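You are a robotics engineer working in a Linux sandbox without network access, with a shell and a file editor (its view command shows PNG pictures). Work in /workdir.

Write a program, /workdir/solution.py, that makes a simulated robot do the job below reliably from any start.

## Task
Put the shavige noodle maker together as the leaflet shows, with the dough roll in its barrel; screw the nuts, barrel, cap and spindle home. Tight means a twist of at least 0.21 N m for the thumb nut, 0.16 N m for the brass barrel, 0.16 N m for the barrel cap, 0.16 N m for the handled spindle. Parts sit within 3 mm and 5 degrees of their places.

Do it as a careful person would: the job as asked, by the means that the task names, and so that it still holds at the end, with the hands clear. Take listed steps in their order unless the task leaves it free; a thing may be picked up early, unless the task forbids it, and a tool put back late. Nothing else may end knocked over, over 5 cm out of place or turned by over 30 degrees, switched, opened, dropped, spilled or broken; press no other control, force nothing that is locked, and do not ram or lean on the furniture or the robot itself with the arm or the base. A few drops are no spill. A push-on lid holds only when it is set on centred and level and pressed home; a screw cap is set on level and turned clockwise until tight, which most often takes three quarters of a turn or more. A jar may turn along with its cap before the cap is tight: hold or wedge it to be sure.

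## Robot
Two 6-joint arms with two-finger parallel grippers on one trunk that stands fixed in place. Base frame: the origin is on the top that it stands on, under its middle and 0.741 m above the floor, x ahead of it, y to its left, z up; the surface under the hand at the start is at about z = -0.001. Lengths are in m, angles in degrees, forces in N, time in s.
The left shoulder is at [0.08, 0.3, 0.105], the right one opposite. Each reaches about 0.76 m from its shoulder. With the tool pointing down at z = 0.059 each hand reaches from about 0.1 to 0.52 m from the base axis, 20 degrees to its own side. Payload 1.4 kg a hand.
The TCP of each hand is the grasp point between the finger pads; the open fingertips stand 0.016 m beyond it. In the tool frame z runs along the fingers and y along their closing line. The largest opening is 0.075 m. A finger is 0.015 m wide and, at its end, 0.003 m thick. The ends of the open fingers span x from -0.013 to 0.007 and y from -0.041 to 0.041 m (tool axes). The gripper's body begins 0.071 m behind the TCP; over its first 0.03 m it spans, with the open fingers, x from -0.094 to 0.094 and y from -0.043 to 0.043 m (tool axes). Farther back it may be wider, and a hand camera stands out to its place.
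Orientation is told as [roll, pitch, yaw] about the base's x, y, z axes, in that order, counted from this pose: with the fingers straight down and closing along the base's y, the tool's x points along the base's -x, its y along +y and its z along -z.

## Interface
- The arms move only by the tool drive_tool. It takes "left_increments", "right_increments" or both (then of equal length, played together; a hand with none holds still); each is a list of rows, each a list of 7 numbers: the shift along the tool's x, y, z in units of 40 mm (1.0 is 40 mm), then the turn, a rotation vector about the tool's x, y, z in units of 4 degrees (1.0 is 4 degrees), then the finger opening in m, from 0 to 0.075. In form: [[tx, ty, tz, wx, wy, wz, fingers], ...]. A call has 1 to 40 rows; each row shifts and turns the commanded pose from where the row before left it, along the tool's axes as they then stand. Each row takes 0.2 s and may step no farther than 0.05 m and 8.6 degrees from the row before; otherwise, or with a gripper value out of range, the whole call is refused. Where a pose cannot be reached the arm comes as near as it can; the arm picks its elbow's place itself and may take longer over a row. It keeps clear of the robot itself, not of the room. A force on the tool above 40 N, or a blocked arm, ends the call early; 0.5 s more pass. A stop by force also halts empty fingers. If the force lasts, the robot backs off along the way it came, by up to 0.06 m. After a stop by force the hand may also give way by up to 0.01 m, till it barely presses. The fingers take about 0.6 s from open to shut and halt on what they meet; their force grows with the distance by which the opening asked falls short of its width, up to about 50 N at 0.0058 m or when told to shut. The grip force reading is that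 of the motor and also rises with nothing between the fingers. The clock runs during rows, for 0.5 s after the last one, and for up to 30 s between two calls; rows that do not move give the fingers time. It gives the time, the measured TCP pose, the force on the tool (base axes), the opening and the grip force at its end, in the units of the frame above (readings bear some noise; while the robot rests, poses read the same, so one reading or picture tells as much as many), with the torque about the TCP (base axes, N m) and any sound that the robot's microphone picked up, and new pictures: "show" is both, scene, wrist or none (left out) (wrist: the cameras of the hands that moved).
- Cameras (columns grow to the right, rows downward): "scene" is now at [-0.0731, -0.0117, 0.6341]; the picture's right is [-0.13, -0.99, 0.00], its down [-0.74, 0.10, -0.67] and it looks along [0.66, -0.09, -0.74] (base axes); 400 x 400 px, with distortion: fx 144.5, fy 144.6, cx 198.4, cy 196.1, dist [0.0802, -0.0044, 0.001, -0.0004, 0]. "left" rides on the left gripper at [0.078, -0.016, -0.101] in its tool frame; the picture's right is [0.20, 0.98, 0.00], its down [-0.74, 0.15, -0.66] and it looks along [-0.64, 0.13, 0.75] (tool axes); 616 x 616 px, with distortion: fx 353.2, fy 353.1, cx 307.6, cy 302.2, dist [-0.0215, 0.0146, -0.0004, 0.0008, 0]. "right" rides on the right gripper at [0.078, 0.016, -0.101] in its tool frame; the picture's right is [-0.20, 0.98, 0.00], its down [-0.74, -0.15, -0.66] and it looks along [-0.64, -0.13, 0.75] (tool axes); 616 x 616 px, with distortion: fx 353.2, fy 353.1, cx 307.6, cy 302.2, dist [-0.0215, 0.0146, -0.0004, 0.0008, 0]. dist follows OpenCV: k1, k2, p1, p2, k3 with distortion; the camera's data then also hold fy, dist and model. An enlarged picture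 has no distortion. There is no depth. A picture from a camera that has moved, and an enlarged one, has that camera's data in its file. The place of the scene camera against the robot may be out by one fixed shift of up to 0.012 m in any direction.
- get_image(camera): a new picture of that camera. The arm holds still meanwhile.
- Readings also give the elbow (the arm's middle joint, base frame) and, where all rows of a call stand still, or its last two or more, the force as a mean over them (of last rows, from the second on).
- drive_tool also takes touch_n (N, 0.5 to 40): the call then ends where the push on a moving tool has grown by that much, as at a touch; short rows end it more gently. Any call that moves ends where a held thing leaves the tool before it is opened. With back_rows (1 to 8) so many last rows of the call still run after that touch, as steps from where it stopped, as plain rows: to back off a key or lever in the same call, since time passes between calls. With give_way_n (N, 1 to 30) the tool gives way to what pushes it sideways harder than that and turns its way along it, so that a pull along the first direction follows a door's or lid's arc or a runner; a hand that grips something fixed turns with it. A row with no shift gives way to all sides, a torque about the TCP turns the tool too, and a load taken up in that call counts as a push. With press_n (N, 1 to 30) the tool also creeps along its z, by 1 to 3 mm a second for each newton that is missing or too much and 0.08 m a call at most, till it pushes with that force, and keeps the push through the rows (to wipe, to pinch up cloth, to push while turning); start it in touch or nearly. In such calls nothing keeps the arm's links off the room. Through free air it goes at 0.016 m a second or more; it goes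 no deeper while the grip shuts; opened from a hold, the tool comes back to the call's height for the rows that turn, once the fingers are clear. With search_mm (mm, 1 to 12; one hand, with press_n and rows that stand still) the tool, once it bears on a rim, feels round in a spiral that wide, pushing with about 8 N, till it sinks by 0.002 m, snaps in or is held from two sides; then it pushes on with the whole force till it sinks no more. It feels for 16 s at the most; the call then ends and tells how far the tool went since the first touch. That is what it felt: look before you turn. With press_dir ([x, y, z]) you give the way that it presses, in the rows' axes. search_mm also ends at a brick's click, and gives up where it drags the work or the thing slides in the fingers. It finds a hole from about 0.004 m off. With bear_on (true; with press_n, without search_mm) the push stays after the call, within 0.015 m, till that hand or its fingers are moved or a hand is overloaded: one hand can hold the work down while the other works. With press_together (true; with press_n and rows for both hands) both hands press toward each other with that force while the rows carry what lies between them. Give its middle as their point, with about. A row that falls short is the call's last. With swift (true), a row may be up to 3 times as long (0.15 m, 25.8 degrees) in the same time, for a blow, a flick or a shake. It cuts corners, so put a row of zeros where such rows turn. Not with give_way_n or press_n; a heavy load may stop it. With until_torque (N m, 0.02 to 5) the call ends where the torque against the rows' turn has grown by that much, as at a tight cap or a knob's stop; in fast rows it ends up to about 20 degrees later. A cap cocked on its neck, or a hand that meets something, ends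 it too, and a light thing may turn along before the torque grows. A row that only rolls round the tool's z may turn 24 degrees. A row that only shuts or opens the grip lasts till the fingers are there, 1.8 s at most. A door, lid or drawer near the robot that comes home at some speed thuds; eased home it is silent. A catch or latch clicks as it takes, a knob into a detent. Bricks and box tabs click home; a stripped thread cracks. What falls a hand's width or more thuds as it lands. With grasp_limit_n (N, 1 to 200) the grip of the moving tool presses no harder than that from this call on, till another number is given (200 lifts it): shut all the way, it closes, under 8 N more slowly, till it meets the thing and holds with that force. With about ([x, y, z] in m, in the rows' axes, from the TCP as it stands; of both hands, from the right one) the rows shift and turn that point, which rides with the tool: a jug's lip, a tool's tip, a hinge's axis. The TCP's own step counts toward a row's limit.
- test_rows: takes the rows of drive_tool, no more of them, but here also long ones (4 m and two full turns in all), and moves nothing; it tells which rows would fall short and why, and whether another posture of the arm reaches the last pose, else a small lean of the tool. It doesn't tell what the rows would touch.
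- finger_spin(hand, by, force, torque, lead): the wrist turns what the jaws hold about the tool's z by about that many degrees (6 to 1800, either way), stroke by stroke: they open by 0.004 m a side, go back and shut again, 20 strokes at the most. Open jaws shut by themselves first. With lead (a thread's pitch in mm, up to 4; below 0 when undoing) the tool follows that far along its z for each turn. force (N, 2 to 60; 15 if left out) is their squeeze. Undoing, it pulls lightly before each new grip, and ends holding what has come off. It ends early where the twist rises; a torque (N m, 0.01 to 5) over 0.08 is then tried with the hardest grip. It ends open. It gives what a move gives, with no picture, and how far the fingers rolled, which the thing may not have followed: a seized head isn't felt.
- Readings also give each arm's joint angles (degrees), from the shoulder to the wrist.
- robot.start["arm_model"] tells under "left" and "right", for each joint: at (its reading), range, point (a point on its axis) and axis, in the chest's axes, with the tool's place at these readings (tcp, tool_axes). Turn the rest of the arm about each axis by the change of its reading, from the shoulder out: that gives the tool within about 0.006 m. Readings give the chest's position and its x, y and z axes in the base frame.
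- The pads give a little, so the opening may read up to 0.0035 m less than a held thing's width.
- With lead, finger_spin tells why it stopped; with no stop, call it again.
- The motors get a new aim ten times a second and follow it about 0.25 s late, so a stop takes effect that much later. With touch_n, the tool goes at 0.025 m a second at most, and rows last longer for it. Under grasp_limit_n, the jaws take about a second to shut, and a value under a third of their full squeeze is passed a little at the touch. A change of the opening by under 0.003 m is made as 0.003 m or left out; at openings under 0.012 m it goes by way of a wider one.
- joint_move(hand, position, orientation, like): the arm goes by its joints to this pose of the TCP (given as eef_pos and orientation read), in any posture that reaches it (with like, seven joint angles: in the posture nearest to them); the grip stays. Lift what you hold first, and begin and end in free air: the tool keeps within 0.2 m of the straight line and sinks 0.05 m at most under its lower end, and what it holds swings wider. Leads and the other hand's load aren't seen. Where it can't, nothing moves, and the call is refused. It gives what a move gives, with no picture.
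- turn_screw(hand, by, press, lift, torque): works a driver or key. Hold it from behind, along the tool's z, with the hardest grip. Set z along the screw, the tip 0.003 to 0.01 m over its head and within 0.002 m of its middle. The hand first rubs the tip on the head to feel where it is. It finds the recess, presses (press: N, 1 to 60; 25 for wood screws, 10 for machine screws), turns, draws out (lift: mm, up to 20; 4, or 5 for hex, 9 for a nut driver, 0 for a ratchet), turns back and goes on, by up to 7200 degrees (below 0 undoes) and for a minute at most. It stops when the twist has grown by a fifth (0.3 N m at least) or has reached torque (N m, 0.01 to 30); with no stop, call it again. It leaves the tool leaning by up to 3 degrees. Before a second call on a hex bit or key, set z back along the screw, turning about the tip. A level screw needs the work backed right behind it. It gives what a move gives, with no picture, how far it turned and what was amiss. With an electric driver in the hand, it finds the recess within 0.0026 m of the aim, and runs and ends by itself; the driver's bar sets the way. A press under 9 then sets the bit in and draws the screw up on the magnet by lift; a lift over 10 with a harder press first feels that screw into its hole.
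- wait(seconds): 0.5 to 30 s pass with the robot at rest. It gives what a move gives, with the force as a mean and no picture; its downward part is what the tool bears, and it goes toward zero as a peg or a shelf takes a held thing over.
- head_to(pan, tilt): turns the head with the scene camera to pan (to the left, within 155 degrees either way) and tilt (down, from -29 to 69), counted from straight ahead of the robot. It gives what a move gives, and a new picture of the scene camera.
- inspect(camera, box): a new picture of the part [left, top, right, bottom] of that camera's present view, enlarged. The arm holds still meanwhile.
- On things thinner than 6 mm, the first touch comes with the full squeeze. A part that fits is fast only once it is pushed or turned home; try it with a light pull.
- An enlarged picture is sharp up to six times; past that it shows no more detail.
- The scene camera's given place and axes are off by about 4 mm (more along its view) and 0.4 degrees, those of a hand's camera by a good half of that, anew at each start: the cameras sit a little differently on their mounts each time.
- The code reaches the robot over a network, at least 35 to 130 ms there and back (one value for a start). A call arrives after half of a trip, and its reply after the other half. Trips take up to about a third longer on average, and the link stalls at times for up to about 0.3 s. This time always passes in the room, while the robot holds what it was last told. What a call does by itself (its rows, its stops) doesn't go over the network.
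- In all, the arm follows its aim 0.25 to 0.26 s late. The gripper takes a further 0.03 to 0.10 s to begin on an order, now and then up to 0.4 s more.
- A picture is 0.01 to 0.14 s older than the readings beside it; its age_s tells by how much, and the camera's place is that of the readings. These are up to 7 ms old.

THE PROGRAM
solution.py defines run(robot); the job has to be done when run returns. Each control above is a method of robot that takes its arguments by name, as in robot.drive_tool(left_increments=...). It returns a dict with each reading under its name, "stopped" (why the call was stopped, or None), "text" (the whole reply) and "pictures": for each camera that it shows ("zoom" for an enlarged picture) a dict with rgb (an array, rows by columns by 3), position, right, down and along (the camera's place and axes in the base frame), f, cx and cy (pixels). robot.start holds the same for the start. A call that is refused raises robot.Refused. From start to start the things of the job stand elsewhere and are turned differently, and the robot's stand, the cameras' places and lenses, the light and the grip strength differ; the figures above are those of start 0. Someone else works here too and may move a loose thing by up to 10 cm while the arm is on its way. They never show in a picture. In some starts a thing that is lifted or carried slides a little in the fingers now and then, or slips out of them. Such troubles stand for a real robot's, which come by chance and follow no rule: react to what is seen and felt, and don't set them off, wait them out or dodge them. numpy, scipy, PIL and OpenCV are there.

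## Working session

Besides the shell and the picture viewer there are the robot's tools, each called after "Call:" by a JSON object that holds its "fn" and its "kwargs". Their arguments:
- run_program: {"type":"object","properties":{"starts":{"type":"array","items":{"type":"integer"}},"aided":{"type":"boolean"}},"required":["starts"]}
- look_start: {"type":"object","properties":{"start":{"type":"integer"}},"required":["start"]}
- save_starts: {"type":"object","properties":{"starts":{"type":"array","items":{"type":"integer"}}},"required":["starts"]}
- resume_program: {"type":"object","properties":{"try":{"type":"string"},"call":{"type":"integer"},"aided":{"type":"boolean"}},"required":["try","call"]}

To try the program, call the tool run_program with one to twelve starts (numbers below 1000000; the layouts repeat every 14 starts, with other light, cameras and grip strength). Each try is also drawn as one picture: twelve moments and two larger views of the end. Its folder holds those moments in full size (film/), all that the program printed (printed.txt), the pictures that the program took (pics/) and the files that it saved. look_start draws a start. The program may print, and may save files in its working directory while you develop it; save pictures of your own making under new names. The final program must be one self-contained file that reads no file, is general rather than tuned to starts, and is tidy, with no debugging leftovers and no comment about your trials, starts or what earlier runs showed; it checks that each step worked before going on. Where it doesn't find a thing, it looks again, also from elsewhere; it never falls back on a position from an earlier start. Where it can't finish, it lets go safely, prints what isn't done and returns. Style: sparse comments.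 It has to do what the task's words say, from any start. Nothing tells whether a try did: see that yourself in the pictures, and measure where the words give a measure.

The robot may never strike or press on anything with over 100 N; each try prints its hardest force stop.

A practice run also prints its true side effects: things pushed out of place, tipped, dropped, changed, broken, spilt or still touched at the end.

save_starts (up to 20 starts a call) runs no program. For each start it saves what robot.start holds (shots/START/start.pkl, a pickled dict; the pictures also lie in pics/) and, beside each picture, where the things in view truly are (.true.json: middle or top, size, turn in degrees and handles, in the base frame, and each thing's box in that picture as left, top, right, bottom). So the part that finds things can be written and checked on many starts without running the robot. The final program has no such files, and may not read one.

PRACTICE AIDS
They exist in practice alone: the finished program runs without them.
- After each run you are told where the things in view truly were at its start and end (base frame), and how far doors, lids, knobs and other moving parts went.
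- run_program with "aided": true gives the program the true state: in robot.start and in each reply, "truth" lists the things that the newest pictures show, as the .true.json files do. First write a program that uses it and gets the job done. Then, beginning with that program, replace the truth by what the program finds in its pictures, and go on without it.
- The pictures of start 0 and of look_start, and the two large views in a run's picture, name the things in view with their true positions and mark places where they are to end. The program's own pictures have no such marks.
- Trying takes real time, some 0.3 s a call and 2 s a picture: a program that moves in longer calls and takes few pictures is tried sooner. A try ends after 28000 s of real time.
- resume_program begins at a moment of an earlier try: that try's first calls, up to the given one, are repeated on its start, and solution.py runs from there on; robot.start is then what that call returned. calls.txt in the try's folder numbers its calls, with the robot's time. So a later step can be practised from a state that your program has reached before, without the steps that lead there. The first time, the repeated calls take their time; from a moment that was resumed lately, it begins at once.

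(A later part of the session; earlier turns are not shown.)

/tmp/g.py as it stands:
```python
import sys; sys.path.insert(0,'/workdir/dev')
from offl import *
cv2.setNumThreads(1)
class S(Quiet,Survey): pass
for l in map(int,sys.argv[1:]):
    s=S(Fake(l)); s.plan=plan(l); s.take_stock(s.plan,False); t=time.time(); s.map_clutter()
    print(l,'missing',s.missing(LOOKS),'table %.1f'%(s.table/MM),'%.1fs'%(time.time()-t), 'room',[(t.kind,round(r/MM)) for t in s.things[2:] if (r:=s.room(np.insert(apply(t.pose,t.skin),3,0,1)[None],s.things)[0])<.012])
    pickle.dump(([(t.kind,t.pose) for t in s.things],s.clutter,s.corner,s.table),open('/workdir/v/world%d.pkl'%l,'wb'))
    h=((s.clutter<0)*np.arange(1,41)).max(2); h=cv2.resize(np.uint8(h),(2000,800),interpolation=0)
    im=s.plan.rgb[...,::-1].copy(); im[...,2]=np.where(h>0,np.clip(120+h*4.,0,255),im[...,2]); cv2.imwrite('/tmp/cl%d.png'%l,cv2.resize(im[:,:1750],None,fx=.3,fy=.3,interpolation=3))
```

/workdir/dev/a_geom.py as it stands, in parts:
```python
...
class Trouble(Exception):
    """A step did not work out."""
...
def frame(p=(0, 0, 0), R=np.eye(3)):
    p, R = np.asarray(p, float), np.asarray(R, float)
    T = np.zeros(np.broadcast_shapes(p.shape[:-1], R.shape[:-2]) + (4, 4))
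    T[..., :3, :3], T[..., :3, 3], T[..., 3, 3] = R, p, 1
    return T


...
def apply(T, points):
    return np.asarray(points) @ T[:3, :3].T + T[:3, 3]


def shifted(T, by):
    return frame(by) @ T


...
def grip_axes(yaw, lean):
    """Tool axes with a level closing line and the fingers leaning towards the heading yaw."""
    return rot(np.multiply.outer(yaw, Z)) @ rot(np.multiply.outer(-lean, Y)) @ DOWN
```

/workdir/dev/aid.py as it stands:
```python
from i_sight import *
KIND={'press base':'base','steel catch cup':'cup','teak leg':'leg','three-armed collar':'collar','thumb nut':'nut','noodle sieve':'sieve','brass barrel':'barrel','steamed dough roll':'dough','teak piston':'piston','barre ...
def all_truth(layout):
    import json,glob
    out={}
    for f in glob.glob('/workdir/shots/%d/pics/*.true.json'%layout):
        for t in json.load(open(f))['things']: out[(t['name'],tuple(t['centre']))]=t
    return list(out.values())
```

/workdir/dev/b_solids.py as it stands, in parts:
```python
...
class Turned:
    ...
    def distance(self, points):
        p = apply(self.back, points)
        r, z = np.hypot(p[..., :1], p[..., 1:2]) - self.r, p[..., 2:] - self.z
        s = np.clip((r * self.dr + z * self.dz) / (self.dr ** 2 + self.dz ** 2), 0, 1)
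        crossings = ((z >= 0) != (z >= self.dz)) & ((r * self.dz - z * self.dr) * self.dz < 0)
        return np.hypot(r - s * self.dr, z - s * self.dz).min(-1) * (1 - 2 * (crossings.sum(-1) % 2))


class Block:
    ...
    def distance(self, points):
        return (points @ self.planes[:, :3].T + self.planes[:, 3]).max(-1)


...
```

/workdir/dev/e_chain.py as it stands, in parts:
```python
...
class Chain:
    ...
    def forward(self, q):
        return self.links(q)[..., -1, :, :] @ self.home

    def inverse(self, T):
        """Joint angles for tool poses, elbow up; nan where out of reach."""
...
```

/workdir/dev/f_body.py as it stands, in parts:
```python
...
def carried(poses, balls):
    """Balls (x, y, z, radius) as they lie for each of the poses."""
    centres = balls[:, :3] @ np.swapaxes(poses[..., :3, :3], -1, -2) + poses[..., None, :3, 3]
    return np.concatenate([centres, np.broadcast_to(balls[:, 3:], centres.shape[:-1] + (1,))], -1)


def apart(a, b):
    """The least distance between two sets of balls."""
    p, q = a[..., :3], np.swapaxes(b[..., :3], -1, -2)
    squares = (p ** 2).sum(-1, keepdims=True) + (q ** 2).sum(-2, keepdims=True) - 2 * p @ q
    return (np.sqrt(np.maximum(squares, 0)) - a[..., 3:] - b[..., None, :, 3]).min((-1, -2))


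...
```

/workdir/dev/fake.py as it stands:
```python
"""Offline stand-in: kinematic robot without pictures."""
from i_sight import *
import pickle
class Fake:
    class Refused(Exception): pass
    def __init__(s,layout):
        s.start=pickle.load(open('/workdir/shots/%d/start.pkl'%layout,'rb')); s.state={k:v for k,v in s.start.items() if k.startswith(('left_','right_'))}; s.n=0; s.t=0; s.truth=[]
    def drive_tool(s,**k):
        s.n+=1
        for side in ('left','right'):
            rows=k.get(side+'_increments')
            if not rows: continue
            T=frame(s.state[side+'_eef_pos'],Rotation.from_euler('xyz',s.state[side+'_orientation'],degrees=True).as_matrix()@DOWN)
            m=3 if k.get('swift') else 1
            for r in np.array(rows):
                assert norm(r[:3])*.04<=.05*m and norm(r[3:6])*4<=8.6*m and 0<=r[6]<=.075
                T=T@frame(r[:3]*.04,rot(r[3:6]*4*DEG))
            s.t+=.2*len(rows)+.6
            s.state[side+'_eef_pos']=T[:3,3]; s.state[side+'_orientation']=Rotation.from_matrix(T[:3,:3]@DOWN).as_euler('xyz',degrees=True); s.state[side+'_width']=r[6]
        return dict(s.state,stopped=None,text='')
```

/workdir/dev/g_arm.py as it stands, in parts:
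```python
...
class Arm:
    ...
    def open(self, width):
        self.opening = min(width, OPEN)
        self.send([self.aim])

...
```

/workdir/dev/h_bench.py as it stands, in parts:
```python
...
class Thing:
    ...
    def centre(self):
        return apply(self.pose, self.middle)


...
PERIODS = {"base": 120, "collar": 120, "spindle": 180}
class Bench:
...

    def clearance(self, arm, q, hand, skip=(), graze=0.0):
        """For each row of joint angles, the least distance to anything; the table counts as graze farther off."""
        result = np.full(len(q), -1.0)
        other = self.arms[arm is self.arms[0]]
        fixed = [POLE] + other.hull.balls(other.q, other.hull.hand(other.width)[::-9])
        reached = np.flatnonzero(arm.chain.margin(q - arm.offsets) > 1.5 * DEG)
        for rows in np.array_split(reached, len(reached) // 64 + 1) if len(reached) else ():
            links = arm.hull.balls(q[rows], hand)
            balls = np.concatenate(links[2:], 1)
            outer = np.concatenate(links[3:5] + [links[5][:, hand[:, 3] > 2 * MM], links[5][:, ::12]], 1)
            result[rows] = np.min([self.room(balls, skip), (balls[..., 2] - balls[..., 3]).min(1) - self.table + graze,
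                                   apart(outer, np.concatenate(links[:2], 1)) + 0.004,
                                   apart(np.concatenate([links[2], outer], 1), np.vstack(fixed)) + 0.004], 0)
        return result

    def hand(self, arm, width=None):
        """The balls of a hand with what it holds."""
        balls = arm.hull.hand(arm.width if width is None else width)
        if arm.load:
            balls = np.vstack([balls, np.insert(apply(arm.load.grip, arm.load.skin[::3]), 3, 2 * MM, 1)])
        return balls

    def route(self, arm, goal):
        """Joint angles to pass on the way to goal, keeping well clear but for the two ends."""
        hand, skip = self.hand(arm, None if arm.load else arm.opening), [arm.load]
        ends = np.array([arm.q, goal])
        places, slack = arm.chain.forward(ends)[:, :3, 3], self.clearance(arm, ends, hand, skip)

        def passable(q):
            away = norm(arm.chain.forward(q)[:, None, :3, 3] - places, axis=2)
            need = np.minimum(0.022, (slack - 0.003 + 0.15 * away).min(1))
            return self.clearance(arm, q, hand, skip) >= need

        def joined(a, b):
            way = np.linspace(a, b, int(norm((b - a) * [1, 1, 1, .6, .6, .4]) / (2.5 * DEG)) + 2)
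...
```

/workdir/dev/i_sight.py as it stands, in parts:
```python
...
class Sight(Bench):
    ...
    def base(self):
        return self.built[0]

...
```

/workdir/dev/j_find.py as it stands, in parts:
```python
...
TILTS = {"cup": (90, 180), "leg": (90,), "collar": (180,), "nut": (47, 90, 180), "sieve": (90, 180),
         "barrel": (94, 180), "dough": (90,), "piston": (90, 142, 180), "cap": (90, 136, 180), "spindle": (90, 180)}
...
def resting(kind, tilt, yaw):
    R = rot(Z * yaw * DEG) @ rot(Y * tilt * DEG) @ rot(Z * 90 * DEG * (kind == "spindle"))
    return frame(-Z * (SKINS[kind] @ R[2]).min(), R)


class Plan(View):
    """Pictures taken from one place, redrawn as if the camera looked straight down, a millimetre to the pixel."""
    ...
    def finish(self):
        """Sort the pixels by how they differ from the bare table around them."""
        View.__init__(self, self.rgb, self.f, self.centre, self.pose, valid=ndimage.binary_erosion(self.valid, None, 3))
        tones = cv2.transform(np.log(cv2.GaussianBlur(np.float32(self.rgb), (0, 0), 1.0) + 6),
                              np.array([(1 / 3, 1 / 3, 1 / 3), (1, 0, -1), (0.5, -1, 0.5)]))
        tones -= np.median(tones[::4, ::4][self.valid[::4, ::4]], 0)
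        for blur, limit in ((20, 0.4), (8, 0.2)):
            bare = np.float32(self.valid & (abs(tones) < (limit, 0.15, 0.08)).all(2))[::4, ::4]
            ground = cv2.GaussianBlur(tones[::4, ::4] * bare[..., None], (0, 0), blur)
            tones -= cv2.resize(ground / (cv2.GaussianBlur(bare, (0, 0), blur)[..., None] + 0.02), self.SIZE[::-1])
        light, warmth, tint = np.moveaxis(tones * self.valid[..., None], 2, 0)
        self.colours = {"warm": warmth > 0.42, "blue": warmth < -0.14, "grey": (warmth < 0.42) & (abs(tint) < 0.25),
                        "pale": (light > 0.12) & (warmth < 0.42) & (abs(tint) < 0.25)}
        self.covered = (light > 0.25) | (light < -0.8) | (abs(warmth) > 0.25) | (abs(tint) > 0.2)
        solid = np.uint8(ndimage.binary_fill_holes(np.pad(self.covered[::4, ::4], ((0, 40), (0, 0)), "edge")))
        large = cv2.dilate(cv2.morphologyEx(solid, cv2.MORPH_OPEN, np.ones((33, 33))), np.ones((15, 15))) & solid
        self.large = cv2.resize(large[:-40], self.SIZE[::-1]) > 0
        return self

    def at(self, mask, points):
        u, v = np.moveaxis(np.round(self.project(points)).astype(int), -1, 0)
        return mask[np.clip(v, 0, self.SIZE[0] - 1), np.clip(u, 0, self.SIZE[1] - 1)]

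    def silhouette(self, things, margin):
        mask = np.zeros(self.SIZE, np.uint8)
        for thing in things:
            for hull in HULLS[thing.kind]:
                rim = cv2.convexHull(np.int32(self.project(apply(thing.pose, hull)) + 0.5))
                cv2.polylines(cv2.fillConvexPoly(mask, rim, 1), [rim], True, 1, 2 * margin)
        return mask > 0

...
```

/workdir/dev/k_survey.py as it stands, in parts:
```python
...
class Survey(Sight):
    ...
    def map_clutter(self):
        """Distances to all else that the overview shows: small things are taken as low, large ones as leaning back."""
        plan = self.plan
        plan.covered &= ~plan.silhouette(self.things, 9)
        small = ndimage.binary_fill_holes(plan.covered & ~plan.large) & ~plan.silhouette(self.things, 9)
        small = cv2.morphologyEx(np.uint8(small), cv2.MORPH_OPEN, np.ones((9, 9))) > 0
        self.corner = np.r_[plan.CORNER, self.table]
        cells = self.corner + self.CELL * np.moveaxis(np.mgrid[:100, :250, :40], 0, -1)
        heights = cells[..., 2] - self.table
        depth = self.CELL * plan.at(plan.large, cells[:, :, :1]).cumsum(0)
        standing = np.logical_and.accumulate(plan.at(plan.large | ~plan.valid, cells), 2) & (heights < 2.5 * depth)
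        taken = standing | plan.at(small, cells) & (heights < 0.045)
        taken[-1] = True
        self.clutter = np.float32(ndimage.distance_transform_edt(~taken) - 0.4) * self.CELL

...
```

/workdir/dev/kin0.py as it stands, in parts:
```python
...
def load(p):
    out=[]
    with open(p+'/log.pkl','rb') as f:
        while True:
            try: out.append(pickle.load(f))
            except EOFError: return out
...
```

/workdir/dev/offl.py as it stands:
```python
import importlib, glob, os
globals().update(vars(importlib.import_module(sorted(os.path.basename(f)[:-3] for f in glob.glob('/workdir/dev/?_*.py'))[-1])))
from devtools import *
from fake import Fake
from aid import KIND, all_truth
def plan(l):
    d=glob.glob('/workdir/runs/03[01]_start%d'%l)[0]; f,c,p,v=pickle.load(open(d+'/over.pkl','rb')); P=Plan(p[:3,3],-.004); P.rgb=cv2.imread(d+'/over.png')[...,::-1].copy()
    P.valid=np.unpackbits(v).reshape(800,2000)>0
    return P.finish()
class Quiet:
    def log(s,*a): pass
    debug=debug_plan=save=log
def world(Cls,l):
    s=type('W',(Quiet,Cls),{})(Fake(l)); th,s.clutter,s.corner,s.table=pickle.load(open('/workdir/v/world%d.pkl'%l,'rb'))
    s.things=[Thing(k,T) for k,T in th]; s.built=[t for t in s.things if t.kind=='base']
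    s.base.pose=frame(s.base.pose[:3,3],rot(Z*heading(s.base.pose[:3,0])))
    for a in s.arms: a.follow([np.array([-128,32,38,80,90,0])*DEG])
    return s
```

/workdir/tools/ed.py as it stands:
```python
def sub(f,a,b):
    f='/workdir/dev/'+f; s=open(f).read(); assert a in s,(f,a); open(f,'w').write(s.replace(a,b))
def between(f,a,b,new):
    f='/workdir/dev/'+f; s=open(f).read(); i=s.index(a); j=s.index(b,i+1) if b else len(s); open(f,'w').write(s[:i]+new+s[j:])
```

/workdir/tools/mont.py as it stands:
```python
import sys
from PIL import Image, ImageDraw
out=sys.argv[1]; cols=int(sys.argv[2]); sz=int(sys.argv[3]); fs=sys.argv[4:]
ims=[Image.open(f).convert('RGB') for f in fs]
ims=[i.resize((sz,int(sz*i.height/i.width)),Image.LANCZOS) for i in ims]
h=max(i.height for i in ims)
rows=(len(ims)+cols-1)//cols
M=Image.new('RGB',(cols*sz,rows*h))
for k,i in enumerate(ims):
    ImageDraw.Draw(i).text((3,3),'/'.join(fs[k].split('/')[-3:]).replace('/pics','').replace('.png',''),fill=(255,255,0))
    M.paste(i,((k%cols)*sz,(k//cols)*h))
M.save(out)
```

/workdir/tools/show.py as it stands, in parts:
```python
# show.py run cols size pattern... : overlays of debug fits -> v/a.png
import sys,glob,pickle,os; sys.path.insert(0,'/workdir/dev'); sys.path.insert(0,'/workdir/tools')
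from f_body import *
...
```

View /workdir/v/a.png

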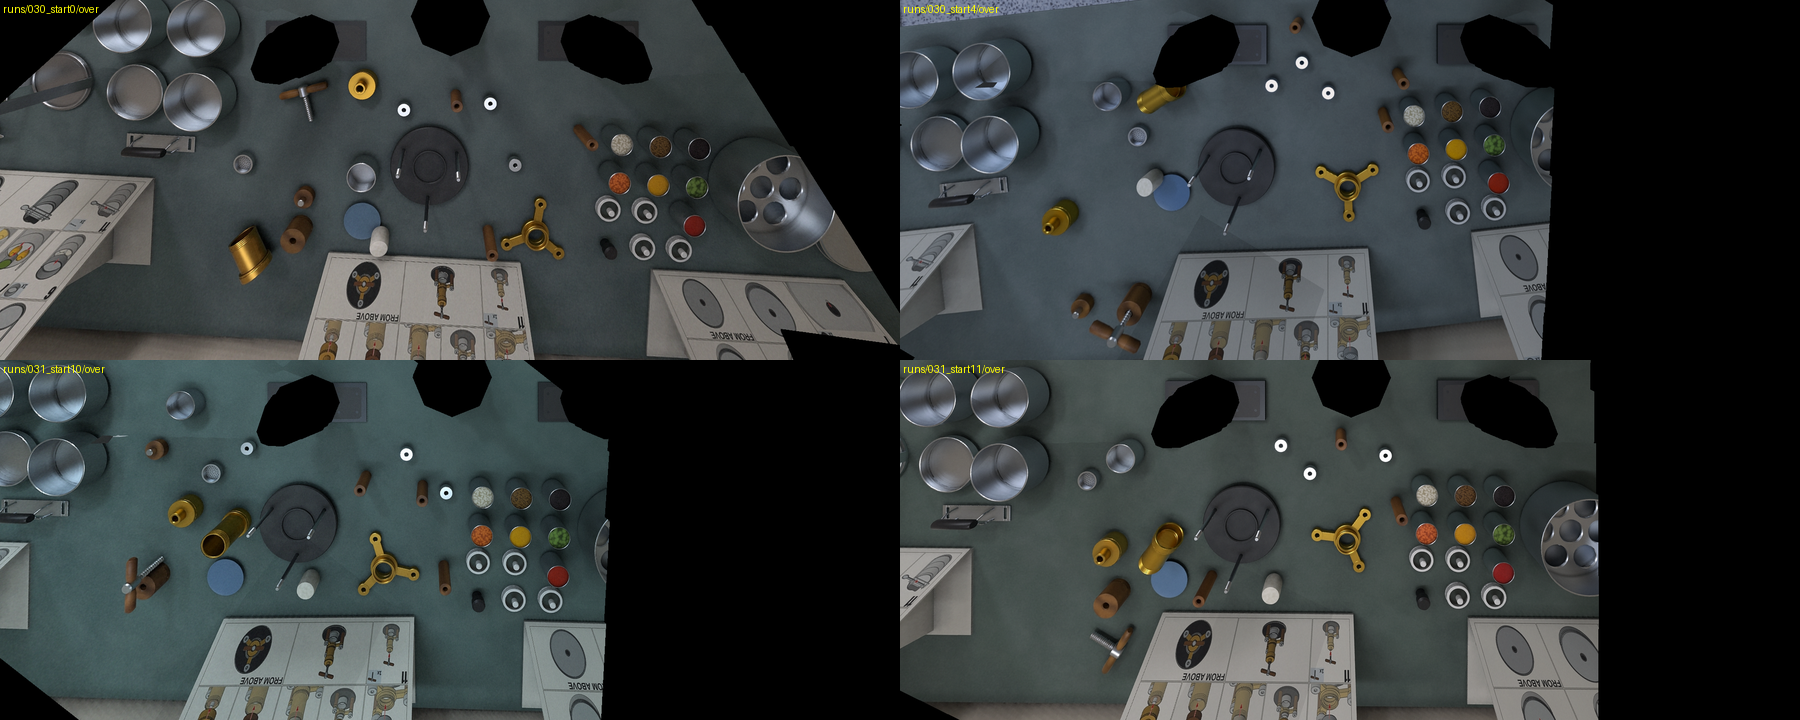

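```bash
cd /workdir && mkdir -p bak && cp -r dev bak/dev_ctx5 && cat > /tmp/e.py <<'E'
import sys; sys.path.insert(0,'/workdir/tools')
from ed import *
between('h_bench.py','    def clearance(','    def hand(','''    def clearance(self, arm, q, hand, skip=(), alone=False):
        """For each row of joint angles, the least distance to anything; the fingertips may come closer to the table."""
        result, other = np.full(len(q), -1.0), self.arms[arm is self.arms[0]]
        fixed = [POLE] + other.hull.balls(other.q, other.hull.hand(other.width)[::-9])[:1 if alone else 6]
        reached = np.flatnonzero(arm.chain.margin(q - arm.offsets) > 1.5 * DEG)
        for rows in np.array_split(reached, len(reached) // 64 + 1) if len(reached) else ():
            links = arm.hull.balls(q[rows], hand)
            balls = np.concatenate(links[2:], 1)
            outer = np.concatenate(links[3:5] + [links[5][:, hand[:, 3] > 2 * MM], links[5][:, ::12]], 1)
            heights = balls[..., 2] - balls[..., 3] - self.table
            heights[:, -len(hand):] += 0.006 * (norm(hand[:, :3], axis=1) < 0.05)
            result[rows] = np.min([self.room(balls, skip), heights.min(1),
                                   apart(outer, np.concatenate(links[:2], 1)) + 0.004,
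                                   apart(np.concatenate([links[2], outer], 1), np.vstack(fixed)) + 0.004], 0)
        return result

''')
sub('h_bench.py','''        ends = np.array([arm.q, goal])
''','''        if arm.chain.margin(goal - arm.offsets) < 1.5 * DEG:
            raise Trouble("a pose is out of reach")
        ends = np.array([arm.q, goal])
''')
sub('h_bench.py','''            away = norm(arm.chain.forward(q)[:, None, :3, 3] - places, axis=2)
            need = np.minimum(0.022, (slack - 0.003 + 0.15 * away).min(1))
            return self.clearance(arm, q, hand, skip) >= need
''','''            points = arm.chain.forward(q)[:, :3, 3]
            away = norm(points[:, None] - places, axis=2)
            good = points[:, 2] > np.minimum(self.table + 0.11, (places[:, 2] - 0.02 + 0.6 * away).min(1))
            need = np.minimum(0.022, (slack - 0.003 + 0.15 * away).min(1))
            good[good] = self.clearance(arm, q[good], hand, skip) >= need[good]
            return good
''')
E
python /tmp/e.py; cat > dev/l_plan.py <<'E'
from k_survey import *

# Where a part can be held: how far the fingertips reach from its top and from its bottom, and its width there (mm).
BANDS = {"cup": [(17, 13, 62)], "leg": [(30, 30, 24)], "collar": [(9.5, 19, 49)], "nut": [(4, 13.5, 27)],
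         "sieve": [(6, 9, 41)], "barrel": [(30, 45, 49), (3, 12, 58.6)], "dough": [(23, 13, 38)],
         "piston": [(15.5, 25, 14), (3, 14, 41)], "cap": [(6, 20, 58.6)], "spindle": [(58, 72, 20), (33, 47, 12)]}
PAD = np.array([-1, 0, 8]) * MM
GAP = 0.014


def spins(step, end=360):
    return frame(R=rot(np.outer(np.arange(0, end, step) * DEG, Z)))


def grasp(band, yaw, lean):
    """Tool poses in the frame of a part."""
    axes, pad = grip_axes(*np.broadcast_arrays(yaw, lean)), PAD + Z * 3.5 * MM * (band[2] < 13)
    tips = axes[..., 2, :] @ (FINGERS[1][0].corners[:4] - pad).T
    height = np.where(axes[..., 2, 2] < 0.01, band[0] * MM - tips.min(-1), band[1] * MM - tips.max(-1))
    return frame(np.multiply.outer(height, Z) - axes @ pad, axes)


class Holds:
    """All the ways to hold one kind of part, with a cost for how little of it the pads touch."""

    def __init__(self, kind, hull):
        tools, widths, costs, axis = [], [], [], np.outer(np.arange(0.25, 80, 0.5) * MM, Z)

        def depth(points):
            return -np.min([solid.distance(points) for solid in SHAPES[kind]], 0)

        for band in BANDS[kind]:
            width = band[2] * MM
            for yaw in range(0, 120, 10) if kind == "collar" else [90 * (band[2] < 13)]:
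                for tool in grasp(band, yaw * DEG, np.arange(-180, 180, 7.5) * DEG):
                    touch = ((FINGERS[1][0].distance(apply(inv(tool), axis) + Y * MM) < 0)
                             & (depth(axis + tool[:3, 1] * (width / 2 - 0.8 * MM)) > 0)).sum() / 2
                    balls = carried(tool, hull.hand(width + 4 * MM))
                    if touch > 1 and (depth(balls[:, :3]) + balls[:, 3]).max() < 0:
                        tools.append(tool)
                        widths.append(width)
                        costs.append(25 / touch ** 2 + 2 * (band != BANDS[kind][0]))
        self.tools, self.widths, self.costs = np.array(tools), np.array(widths), np.array(costs)


class Station:
    """Poses of a part that are as good as each other, and what each hold costs each arm there."""

    def __init__(self, poses, costs):
        self.poses, self.costs, self.best = poses, costs, costs.min(1)

    def pose(self, side, hold):
        return self.poses[self.costs[side, :, hold].argmin()]


class Planner(Survey):
    """Choosing hands and holds, with stops on the table where a single hold will not do."""

    STOP = 10.0

    def __init__(self, robot):
        super().__init__(robot)
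        self.holds, self.shunned = {kind: Holds(kind, self.arms[0].hull) for kind in BANDS}, []

    def awkwardness(self, arm, tools, width, lift, skip):
        """The cost of reaching each tool pose and rising from it; infinite where that cannot be done."""
        cost, hand = np.full(tools.shape[:-2], np.inf), arm.hull.hand(min(width + GAP, OPEN))
        able = (tools[..., 2, :3] @ hand[:, :3].T - hand[:, 3]).min(-1) + tools[..., 2, 3] > self.table - 0.004
        if not able.any():
            return cost
        tools = tools[able]
        out = (tools[:, :3, 3] - arm.chain.points[0]) * (1, 1, 0)
        q = arm.chain.inverse(np.array([tools, shifted(tools, Z * lift), shifted(tools, 0.03 * out)]))
        margin = arm.chain.margin(q - arm.offsets) / DEG
        margin = np.where(margin[2] > 0, margin[:2].min(0), -1)
        room = np.where(margin > 3, self.FAR, -1.0)
        for level in q[:2]:
            room[room > 0] = np.minimum(room[room > 0], self.clearance(arm, level[room > 0], hand, skip, True))
        total = (8 * np.exp(-abs(room) / 0.0025) + 8 * np.exp((3 - margin) / 4) + (norm(out, axis=1) / 0.5) ** 4
                 + 6 * (1 + tools[:, 2, 2]) + (tools[:, 2, 1] / 0.2) ** 2
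                 + ((q[0, :, 4] / DEG - 90) / 45) ** 2 + (q[0, :, 5] / DEG / 110) ** 2)
        for tool in self.shunned:
            total += 5 * (abs((tools - tool)[:, :3] / (0.35, 0.35, 0.35, 0.03)).max((1, 2)) < 1)
        cost[able] = np.where(room > 0, total, np.inf)
        return cost

    def station(self, kind, poses, lift=0.03, skip=()):
        holds = self.holds[kind]
        costs = np.zeros((2, len(poses), len(holds.tools)))
        for side, arm in enumerate(self.arms):
            for width in np.unique(holds.widths):
                alike = holds.widths == width
                costs[side][:, alike] = self.awkwardness(arm, poses[:, None] @ holds.tools[alike], width, lift, skip)
        return Station(poses, costs)

    def rest(self, part, pose):
        return self.station(part.kind, pose @ spins(PERIODS.get(part.kind, 10)), skip=[part])

    def free_spots(self, part):
        """A roomy place on the table for each arm and one for both, not far from the part."""
        spots = np.array(box(np.arange(0.14, 0.55, 0.015), np.arange(-0.7, 0.7, 0.015), [self.table]))
        spots = spots[self.plan.at(self.plan.valid, spots)]
        room = self.room(np.insert(spots + 0.01 * Z, 3, 0.075, 1)[:, None], [part])
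        off = np.array([(norm(spots - arm.chain.points[0], axis=1) - 0.38) ** 2 for arm in self.arms])
        worth = room - 0.04 * norm(spots - part.centre, axis=1) - 2.5 * np.vstack([off, off.max(0)])
        return spots[np.unique(np.where(room > part.reach - 0.065, worth, worth - 1).argmax(1))]

    def stops(self, part):
        """Stations on the table at which a part can be left and taken anew."""
        tilts = [0] * (part.kind != "spindle") + [t for t in TILTS[part.kind] if abs(t - 90) < 9]
        poses = [resting(part.kind, tilt, yaw) for tilt in tilts
                 for yaw in range(0, 360 if tilt else PERIODS.get(part.kind, 1), 20)]
        return [self.rest(part, shifted(pose, spot - apply(pose, part.middle) * (1, 1, 0)))
                for spot in self.free_spots(part) for pose in poses]

    def next_move(self, part, start, goal):
        """The arm's number, the hold and the station for the first stage of the cheapest way to the goal."""
        costs = self.holds[part.kind].costs
        stations, onward = [goal], np.zeros(1)
        if (start.best + costs + goal.best).min() > self.STOP + 3 + (costs + goal.best).min():
            stations += self.stops(part)
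            onward = np.r_[0, np.full(len(stations) - 1, np.inf)]
        table = np.array([station.best for station in stations])
        for _ in range(4):
            arrival = table + onward[:, None, None]
            onward = np.r_[0, self.STOP + (table[1:] + costs + arrival.min(0)).min((1, 2), initial=np.inf)]
        total = start.best + costs + arrival
        if np.isinf(total.min()):
            raise Trouble("no hand can bring the %s to its place" % part.kind)
        index, side, hold = np.unravel_index(total.argmin(), total.shape)
        self.log("move", part.kind, "stop" if index else "goal", side, "lean", np.arctan2(-self.holds[part.kind].tools[hold][2, 0], -self.holds[part.kind].tools[hold][2, 2]) / DEG, self.holds[part.kind].widths[hold] / MM, "cost", start.best[side, hold], costs[hold], table[index, side, hold], onward[index])
        return side, hold, stations[index]
E
cat > /tmp/p.py <<'E'
import sys; sys.path.insert(0,'/workdir/dev')
from offl import *
ST=[('cup',np.eye(4),12,4,0)]+[('leg',T,12,83,0) for T in STUDS]+[('collar',np.eye(4),72,23,0)]+[('nut',T,80,15,7.5) for T in STUDS]+[(k,np.eye(4),*v) for k,v in dict(sieve=(88,4,0),barrel=(80,20,6),dough=(100,55,33),piston=(136,19,0),cap=(143,12,9),spindle=(164,20,16)).items()]
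for l in map(int,sys.argv[1:]):
    t0=time.time(); s=world(Planner,l); print('layout',l,'init %.1f'%(time.time()-t0)); out=[]
    s.log=lambda *a: out.append('%s%s %s l%d%s %.0f+%.0f+%.0f%s'%(a[1][:4],'*' if a[2]=='stop' else '','LR'[a[3]],a[5],'' if a[6]==BANDS[a[1]][0][2] else 'w%d'%a[6],*a[8:11],'+%.0f'%a[11] if a[11] else ''))
    for kind,T,seat,mouth,go in ST:
        P=s.base.pose@shifted(T,Z*seat*MM); parts=[t for t in s.things if t.kind==kind and t not in s.built]
        goal=s.station(kind,shifted(P,Z*(go+3)*MM)@spins(120 if kind=='collar' else 10),(mouth+9-go)*MM)
        if parts:
            sts=[s.rest(p,p.pose) for p in parts]; i=np.argmin([(a.best+goal.best).min() for a in sts]); part=parts[i]
            try: s.next_move(part,sts[i],goal)
            except Trouble as e: out.append('%s FAIL(%.0f,%.0f)'%(kind,sts[i].best.min(),goal.best.min()))
        else: part=Thing(kind,P); s.things.append(part)
        part.pose=P; s.built.append(part)
    print(' | '.join(out),'%.0fs'%(time.time()-t0))
E
export OMP_NUM_THREADS=1 OPENBLAS_NUM_THREADS=1; (python /tmp/p.py 0 1 2 3 4 5 6 > /tmp/p0.txt 2>&1 &  python /tmp/p.py 7 8 9 10 11 12 13 > /tmp/p1.txt 2>&1; wait); cat /tmp/p0.txt /tmp/p1.txt
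```

```text
layout 0 init 0.9
Traceback (most recent call last):
  File "/tmp/p.py", line 9, in <module>
    goal=s.station(kind,shifted(P,Z*(go+3)*MM)@spins(120 if kind=='collar' else 10),(mouth+9-go)*MM)
  File "/workdir/dev/l_plan.py", line 93, in station
    costs[side][:, alike] = self.awkwardness(arm, poses[:, None] @ holds.tools[alike], width, lift, skip)
                            ~~~~~~~~~~~~~~~~^^^^^^^^^^^^^^^^^^^^^^^^^^^^^^^^^^^^^^^^^^^^^^^^^^^^^^^^^^^^^
  File "/workdir/dev/l_plan.py", line 73, in awkwardness
    q = arm.chain.inverse(np.array([tools, shifted(tools, Z * lift), shifted(tools, 0.03 * out)]))
  File "/workdir/dev/e_chain.py", line 42, in inverse
    R = rot(np.multiply.outer(-yaw, Z)) @ R
        ~~~^^^^^^^^^^^^^^^^^^^^^^^^^^^^
  File "/workdir/dev/a_geom.py", line 27, in rot
    return Rotation.from_rotvec(vector).as_matrix()
           ~~~~~~~~~~~~~~~~~~~~^^^^^^^^
  File "scipy/spatial/transform/_rotation.pyx", line 1280, in scipy.spatial.transform._rotation.Rotation.from_rotvec
ValueError: Expected `rot_vec` to have shape (3,) or (N, 3), got (3, 576, 3)
layout 7 init 0.9
Traceback (most recent call last):
  File "/tmp/p.py", line 9, in <module>
    goal=s.station(kind,shifted(P,Z*(go+3)*MM)@spins(120 if kind=='collar' else 10),(mouth+9-go)*MM)
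  File "/workdir/dev/l_plan.py", line 93, in station
    costs[side][:, alike] = self.awkwardness(arm, poses[:, None] @ holds.tools[alike], width, lift, skip)
                            ~~~~~~~~~~~~~~~~^^^^^^^^^^^^^^^^^^^^^^^^^^^^^^^^^^^^^^^^^^^^^^^^^^^^^^^^^^^^^
  File "/workdir/dev/l_plan.py", line 73, in awkwardness
    q = arm.chain.inverse(np.array([tools, shifted(tools, Z * lift), shifted(tools, 0.03 * out)]))
  File "/workdir/dev/e_chain.py", line 42, in inverse
    R = rot(np.multiply.outer(-yaw, Z)) @ R
        ~~~^^^^^^^^^^^^^^^^^^^^^^^^^^^^
  File "/workdir/dev/a_geom.py", line 27, in rot
    return Rotation.from_rotvec(vector).as_matrix()
           ~~~~~~~~~~~~~~~~~~~~^^^^^^^^
  File "scipy/spatial/transform/_rotation.pyx", line 1280, in scipy.spatial.transform._rotation.Rotation.from_rotvec
ValueError: Expected `rot_vec` to have shape (3,) or (N, 3), got (3, 576, 3)
```

```bash
cd /workdir && cat > /tmp/e.py <<'E'
import sys; sys.path.insert(0,'/workdir/tools')
from ed import *
sub('a_geom.py','''    return Rotation.from_rotvec(vector).as_matrix()
''','''    return Rotation.from_rotvec(np.reshape(vector, (-1, 3))).as_matrix().reshape(np.shape(vector) + (3,))
''')
E
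python /tmp/e.py; cat > tools/par.sh <<'E'
#!/bin/bash
# par.sh script : run script on layouts 0-13 in two processes
export OMP_NUM_THREADS=1 OPENBLAS_NUM_THREADS=1
python $1 0 1 2 3 4 5 6 > /tmp/p0.txt 2>&1 &
python $1 7 8 9 10 11 12 13 > /tmp/p1.txt 2>&1; wait; cat /tmp/p0.txt /tmp/p1.txt
E
chmod +x tools/par.sh; tools/par.sh /tmp/p.py
```

```text
layout 0 init 0.9
Traceback (most recent call last):
  File "/tmp/p.py", line 12, in <module>
    try: s.next_move(part,sts[i],goal)
         ~~~~~~~~~~~^^^^^^^^^^^^^^^^^^
  File "/workdir/dev/l_plan.py", line 121, in next_move
    stations += self.stops(part)
                ~~~~~~~~~~^^^^^^
  File "/workdir/dev/l_plan.py", line 114, in stops
    for spot in self.free_spots(part) for pose in poses]
                ~~~~~~~~~~~~~~~^^^^^^
  File "/workdir/dev/l_plan.py", line 102, in free_spots
    spots = spots[self.plan.at(self.plan.valid, spots)]
                  ^^^^^^^^^^^^
AttributeError: 'NoneType' object has no attribute 'at'
layout 7 init 0.9
cup R l0 0+0+1 | leg R l22 1+0+1 | leg L l15 0+0+1 | leg R l15 0+0+1 | coll L l14 0+0+1 | nut L l22 1+0+1 | nut L l7 0+0+1 | nut L l-22 1+0+3 | siev R l15 0+1+2 | barr R l22 1+0+1 | doug R l22 1+0+3 | pist R l22 2+0+2 | cap R l22 1+0+1 | spin R l-45w12 3+2+5 15s
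layout 8 init 0.9
Traceback (most recent call last):
  File "/tmp/p.py", line 12, in <module>
    try: s.next_move(part,sts[i],goal)
         ~~~~~~~~~~~^^^^^^^^^^^^^^^^^^
  File "/workdir/dev/l_plan.py", line 121, in next_move
    stations += self.stops(part)
                ~~~~~~~~~~^^^^^^
  File "/workdir/dev/l_plan.py", line 114, in stops
    for spot in self.free_spots(part) for pose in poses]
                ~~~~~~~~~~~~~~~^^^^^^
  File "/workdir/dev/l_plan.py", line 102, in free_spots
    spots = spots[self.plan.at(self.plan.valid, spots)]
                  ^^^^^^^^^^^^
AttributeError: 'NoneType' object has no attribute 'at'
```

```bash
cd /workdir && cat > /tmp/e.py <<'E'
import sys; sys.path.insert(0,'/workdir/tools')
from ed import *
sub('j_find.py','''        solid = np.uint8(ndimage.binary_fill_holes(np.pad(self.covered[::4, ::4], ((0, 40), (0, 0)), "edge")))
''','''        self.rims = cv2.morphologyEx(np.uint8(self.covered | (light > 0.16)), cv2.MORPH_CLOSE, np.ones((5, 5))) > 0
        solid = cv2.dilate(np.uint8(self.rims), np.ones((4, 4)))[::4, ::4]
        solid = np.uint8(ndimage.binary_fill_holes(np.pad(solid, ((0, 40), (0, 0)), "edge")))
''')
sub('k_survey.py','''        plan.covered &= ~plan.silhouette(self.things, 9)
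        small = ndimage.binary_fill_holes(plan.covered & ~plan.large) & ~plan.silhouette(self.things, 9)
''','''        plan.rims &= ~plan.silhouette(self.things, 9)
        small = ndimage.binary_fill_holes(plan.rims & ~plan.large) & ~plan.silhouette(self.things, 9)
''')
sub('offl.py','''    for a in s.arms''','''    d=glob.glob('/workdir/runs/03[01]_start%d'%l)[0]; f,c,p,v=pickle.load(open(d+'/over.pkl','rb')); s.plan=Plan(p[:3,3],-.004); s.plan.valid=np.unpackbits(v).reshape(800,2000)>0
    for a in s.arms''')
E
python /tmp/e.py; cp /tmp/g.py tools/worlds.py; tools/par.sh tools/worlds.py; python tools/mont.py v/a.png 3 525 /tmp/cl{0,1,2,3,4,5,6,8,10,11,12,13}.png
```

```text
0 missing [] table 2.5 0.2s room [('collar', 5), ('dough', 0)]
1 missing ['sieve'] table 0.9 0.2s room []
2 missing [] table -2.4 0.2s room []
3 missing [] table 5.7 0.2s room [('dough', 4)]
4 missing [] table -7.8 0.3s room [('holder', 2)]
5 missing [] table 5.4 0.2s room [('spindle', 0)]
6 missing [] table -8.3 0.2s room []
7 missing [] table 4.2 0.2s room []
8 missing [] table -0.4 0.2s room [('spindle', 0)]
9 missing [] table -3.4 0.2s room []
10 missing [] table -3.0 0.2s room []
11 missing ['piston'] table -3.4 0.2s room []
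12 missing [] table 1.1 0.2s room [('collar', 9), ('holder', -1), ('spindle', 12), ('piston', 8)]
13 missing [] table -5.4 0.3s room [('saucer', 0), ('spindle', 0)]
```

View /workdir/v/a.png

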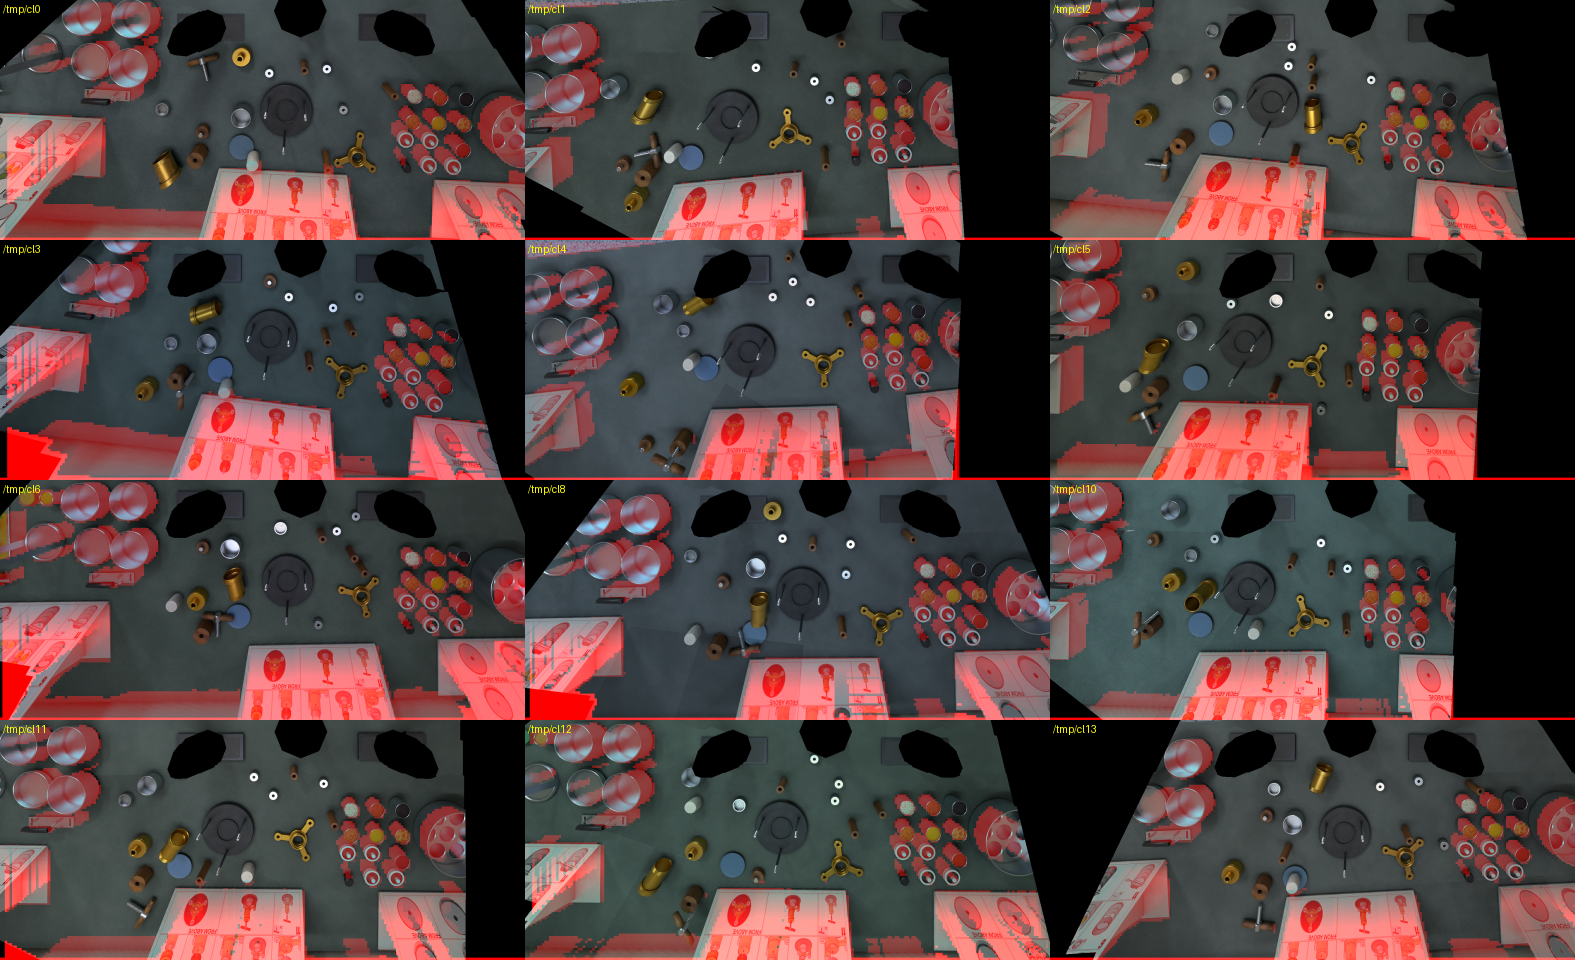

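```bash
cd /workdir && cat > /tmp/a.py <<'E'
import sys; sys.path.insert(0,'/workdir/dev')
from offl import *
seen={}
for l in range(14):
    s=world(Survey,l); T=all_truth(l)
    near=[]
    for t in T:
        if t['name'] not in KIND:
            seen.setdefault(t['name'],t)
            for p in s.things[4:]:
                d=norm(p.centre[:2]-t['centre'][:2])-max(t['size'][:2])/2
                if d<.09 and t['size'][2]>.03 and 'leaflet' not in t['name']: near.append((p.kind,t['name'],round(d/MM)))
    print(l,near)
for k,t in seen.items(): print(k,t['size'])
E
python /tmp/a.py; ls runs/030_start1; grep -il tin runs/030_start1/* 2>/dev/null
```

```text
0 [('leg', 'masoor dal cup', 87)]
1 []
2 []
3 []
4 []
5 []
6 []
7 []
8 []
9 []
10 []
11 []
12 []
13 [('nut', 'masoor dal cup', 68)]
masoor dal cup [0.046, 0.046, 0.04]
window cup lid [0.052, 0.051, 0.02]
chilli powder cup [0.046, 0.046, 0.04]
cardamom cup [0.046, 0.046, 0.04]
round spice tin [0.194, 0.194, 0.066]
black cover knob [0.028, 0.028, 0.027]
turmeric cup [0.046, 0.046, 0.04]
tiffin tin [0.12, 0.12, 0.047]
calls.log
calls.txt
film
film.png
log.txt
over.pkl
over.png
pics
printed.txt
solution.py
state_over.pkl
runs/030_start1/over.png
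runs/030_start1/state_over.pkl
```

```bash
cd /workdir && cat > /tmp/e.py <<'E'
import sys; sys.path.insert(0,'/workdir/tools')
from ed import *
between('j_find.py','        large = cv2.dilate(','        return self','''        core = cv2.morphologyEx(solid, cv2.MORPH_OPEN, np.ones((33, 33)))
        self.core, self.large = (cv2.resize(mask[:-40], self.SIZE[::-1]) > 0
                                 for mask in (core, cv2.dilate(core, np.ones((15, 15))) & solid))
''')
sub('k_survey.py','plan.at(plan.large, cells[:, :, :1])','plan.at(plan.core, cells[:, :, :1])')
sub('k_survey.py','''plan.at(small, cells) & (heights < 0.045)
''','''plan.at(small, cells) & (heights < 0.045) & ~plan.at(known, cells[:, :, :1])
''')
between('k_survey.py','        plan = self.plan\n','        small = cv2.morph','''        plan, known = self.plan, self.plan.silhouette(self.things, 11)
        plan.rims &= ~known
        small = ndimage.binary_fill_holes(plan.rims & ~plan.large) & ~known
''')
E
python /tmp/e.py; sed -i 's/fx=.3,fy=.3/fx=.5,fy=.5/' tools/worlds.py; tools/par.sh tools/worlds.py; python tools/mont.py v/a.png 2 875 /tmp/cl{0,8,12,13}.png; tools/par.sh /tmp/p.py
```

```text
0 missing [] table 2.5 0.3s room []
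1 missing ['sieve'] table 0.9 0.2s room []
2 missing [] table -2.4 0.2s room []
3 missing [] table 5.7 0.2s room []
4 missing [] table -7.8 0.2s room []
5 missing [] table 5.4 0.3s room []
6 missing [] table -8.3 0.2s room []
7 missing [] table 4.2 0.2s room []
8 missing [] table -0.4 0.2s room []
9 missing [] table -3.4 0.2s room []
10 missing [] table -3.0 0.2s room []
11 missing ['piston'] table -3.4 0.2s room []
12 missing [] table 1.1 0.2s room [('spindle', 12)]
13 missing [] table -5.4 0.2s room []
layout 0 init 1.0
cup R l0 0+0+1 | leg R l22 1+0+1 | leg L l15 0+0+1 | leg L l22 1+0+1 | coll L l14 1+0+1 | nut R l15 1+0+1 | nut L l15 1+0+1 | nut L l22 1+0+1 | siev R l15 0+1+1 | barr R l-45 4+0+4 | doug R l22 1+0+3 | pist R l22 1+0+2 | cap R l22 1+0+1 | spin* R l-105w12 2+2+1+19 16s
layout 1 init 0.9
cup R l7 1+0+1 | leg R l15 0+0+1 | leg R l22 1+0+1 | leg R l7 1+0+1 | coll R l7 0+0+0 | nut R l15 1+0+1 | nut R l7 0+0+0 | nut R l7 1+0+0 | barr R l-45 3+0+4 | doug R l22 1+0+3 | pist R l29 2+0+2 | cap R l45 4+0+2 | spin R l-52w12 3+2+5 11s
layout 2 init 0.9
cup R l0 0+0+0 | leg R l15 0+0+0 | leg R l15 0+0+0 | leg R l15 1+0+0 | coll R l14 1+0+0 | nut R l7 1+0+0 | nut R l7 1+0+0 | nut R l7 1+0+0 | siev R l7 0+1+1 | barr R l-45w58 3+2+3 | doug R l22 1+0+3 | pist R l22 1+0+2 | cap R l22 1+0+1 | spindle FAIL(inf,2) 14s
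layout 3 init 0.9
cup R l0 0+0+0 | leg L l15 0+0+1 | leg R l15 1+0+1 | leg R l15 1+0+1 | coll L l22 1+0+1 | nut R l15 1+0+0 | nut R l7 1+0+0 | nut R l15 1+0+1 | siev R l7 0+1+1 | barr R l75 3+0+5 | doug R l22 1+0+3 | pist R l22 1+0+2 | cap R l22 1+0+1 | spin R l37 2+0+2 15s
layout 4 init 0.8
cup R l0 0+0+0 | leg R l15 1+0+1 | leg R l15 1+0+0 | leg R l29 1+0+1 | coll R l7 1+0+0 | nut R l7 0+0+1 | nut R l7 0+0+0 | nut R l7 0+0+0 | siev R l7 0+1+1 | barr R l67 2+0+4 | doug R l22 1+0+3 | pist R l52 6+0+4 | cap R l22 2+0+1 | spindle FAIL(inf,1) 13s
layout 5 init 0.9
cup R l0 0+0+0 | leg R l15 0+0+1 | leg R l15 1+0+1 | leg R l15 1+0+1 | coll R l7 0+0+0 | nut R l7 0+0+0 | nut R l7 0+0+0 | nut R l29 3+0+1 | siev R l7 1+1+1 | barr* R l97 1+0+1+15 | doug R l22 2+0+3 | pist R l22 1+0+2 | cap R l22 1+0+1 | spindle FAIL(inf,2) 23s
layout 6 init 0.9
cup R l0 0+0+1 | leg R l15 1+0+1 | leg L l15 0+0+1 | leg R l15 1+0+0 | coll L l14 0+0+1 | nut R l15 1+0+1 | nut L l15 1+0+0 | nut R l15 3+0+0 | siev R l7 0+1+1 | barr R l75 2+0+5 | doug R l22 1+0+3 | pist R l22 2+0+2 | cap R l22 1+0+1 | spindle FAIL(inf,2) 16s
layout 7 init 1.0
cup R l0 0+0+1 | leg R l22 1+0+1 | leg L l15 0+0+1 | leg R l15 0+0+1 | coll L l14 0+0+1 | nut L l22 1+0+1 | nut L l7 0+0+1 | nut L l-22 1+0+3 | siev R l15 0+1+2 | barr R l22 1+0+1 | doug R l22 1+0+3 | pist R l22 2+0+2 | cap R l22 1+0+1 | spin R l-45w12 3+2+5 15s
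layout 8 init 0.9
cup R l0 0+0+1 | leg R l22 1+0+1 | leg L l15 1+0+1 | leg R l29 3+0+1 | coll L l22 1+0+1 | nut R l15 1+0+1 | nut L l15 1+0+1 | nut R l7 1+0+0 | siev R l15 0+1+1 | barr R l82 2+0+6 | doug R l22 1+0+3 | pist R l22 1+0+2 | cap L l29 3+0+2 | spindle FAIL(inf,2) 16s
layout 9 init 0.9
cup R l0 0+0+0 | leg R l15 1+0+1 | leg R l22 2+0+1 | leg R l22 2+0+1 | coll L l22 1+0+1 | nut R l15 1+0+1 | nut R l7 1+0+0 | nut R l15 1+0+1 | siev R l-7 0+1+3 | barr R l75 1+0+5 | doug R l22 1+0+3 | pist R l22 1+0+2 | cap R l22 1+0+1 | spindle FAIL(inf,2) 15s
layout 10 init 0.9
cup R l0 0+0+0 | leg R l15 0+0+1 | leg R l15 0+0+0 | leg R l15 1+0+0 | coll R l7 1+0+0 | nut R l7 0+0+1 | nut R l7 0+0+0 | nut R l7 1+0+0 | siev R l7 0+1+1 | barr R l15 0+0+0 | doug R l15 1+0+4 | pist R l22 1+0+2 | cap R l22 1+0+1 | spin R l37 3+0+2 12s
layout 11 init 0.8
cup R l0 0+0+0 | leg R l15 0+0+1 | leg R l15 1+0+0 | leg R l15 1+0+0 | coll R l7 1+0+0 | nut R l7 0+0+1 | nut R l7 0+0+0 | nut R l7 1+0+0 | siev R l7 0+1+1 | barr R l82 1+0+8 | doug R l22 1+0+3 | cap R l22 1+0+1 | spindle FAIL(inf,1) 14s
layout 12 init 0.9
cup R l0 0+0+0 | leg R l15 0+0+1 | leg R l15 1+0+1 | leg R l22 1+0+1 | coll R l22 2+0+1 | nut R l15 1+0+1 | nut R l7 1+0+0 | nut R l-15 1+0+1 | siev R l7 0+1+1 | barr R l-52 2+0+5 | doug R l22 1+0+3 | pist R l22 1+0+2 | cap R l22 1+0+1 | spin R l37 3+0+1 14s
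layout 13 init 0.9
cup R l0 0+0+1 | leg R l22 1+0+1 | leg L l15 0+0+1 | leg L l22 1+0+1 | coll L l14 1+0+1 | nut L l22 1+0+1 | nut L l7 0+0+1 | nut L l15 1+0+1 | siev R l15 0+1+2 | barr R l75 1+0+5 | doug R l22 1+0+3 | pist R l22 1+0+2 | cap R l22 1+0+1 | spin* R l119w12 3+2+1+19 15s
```

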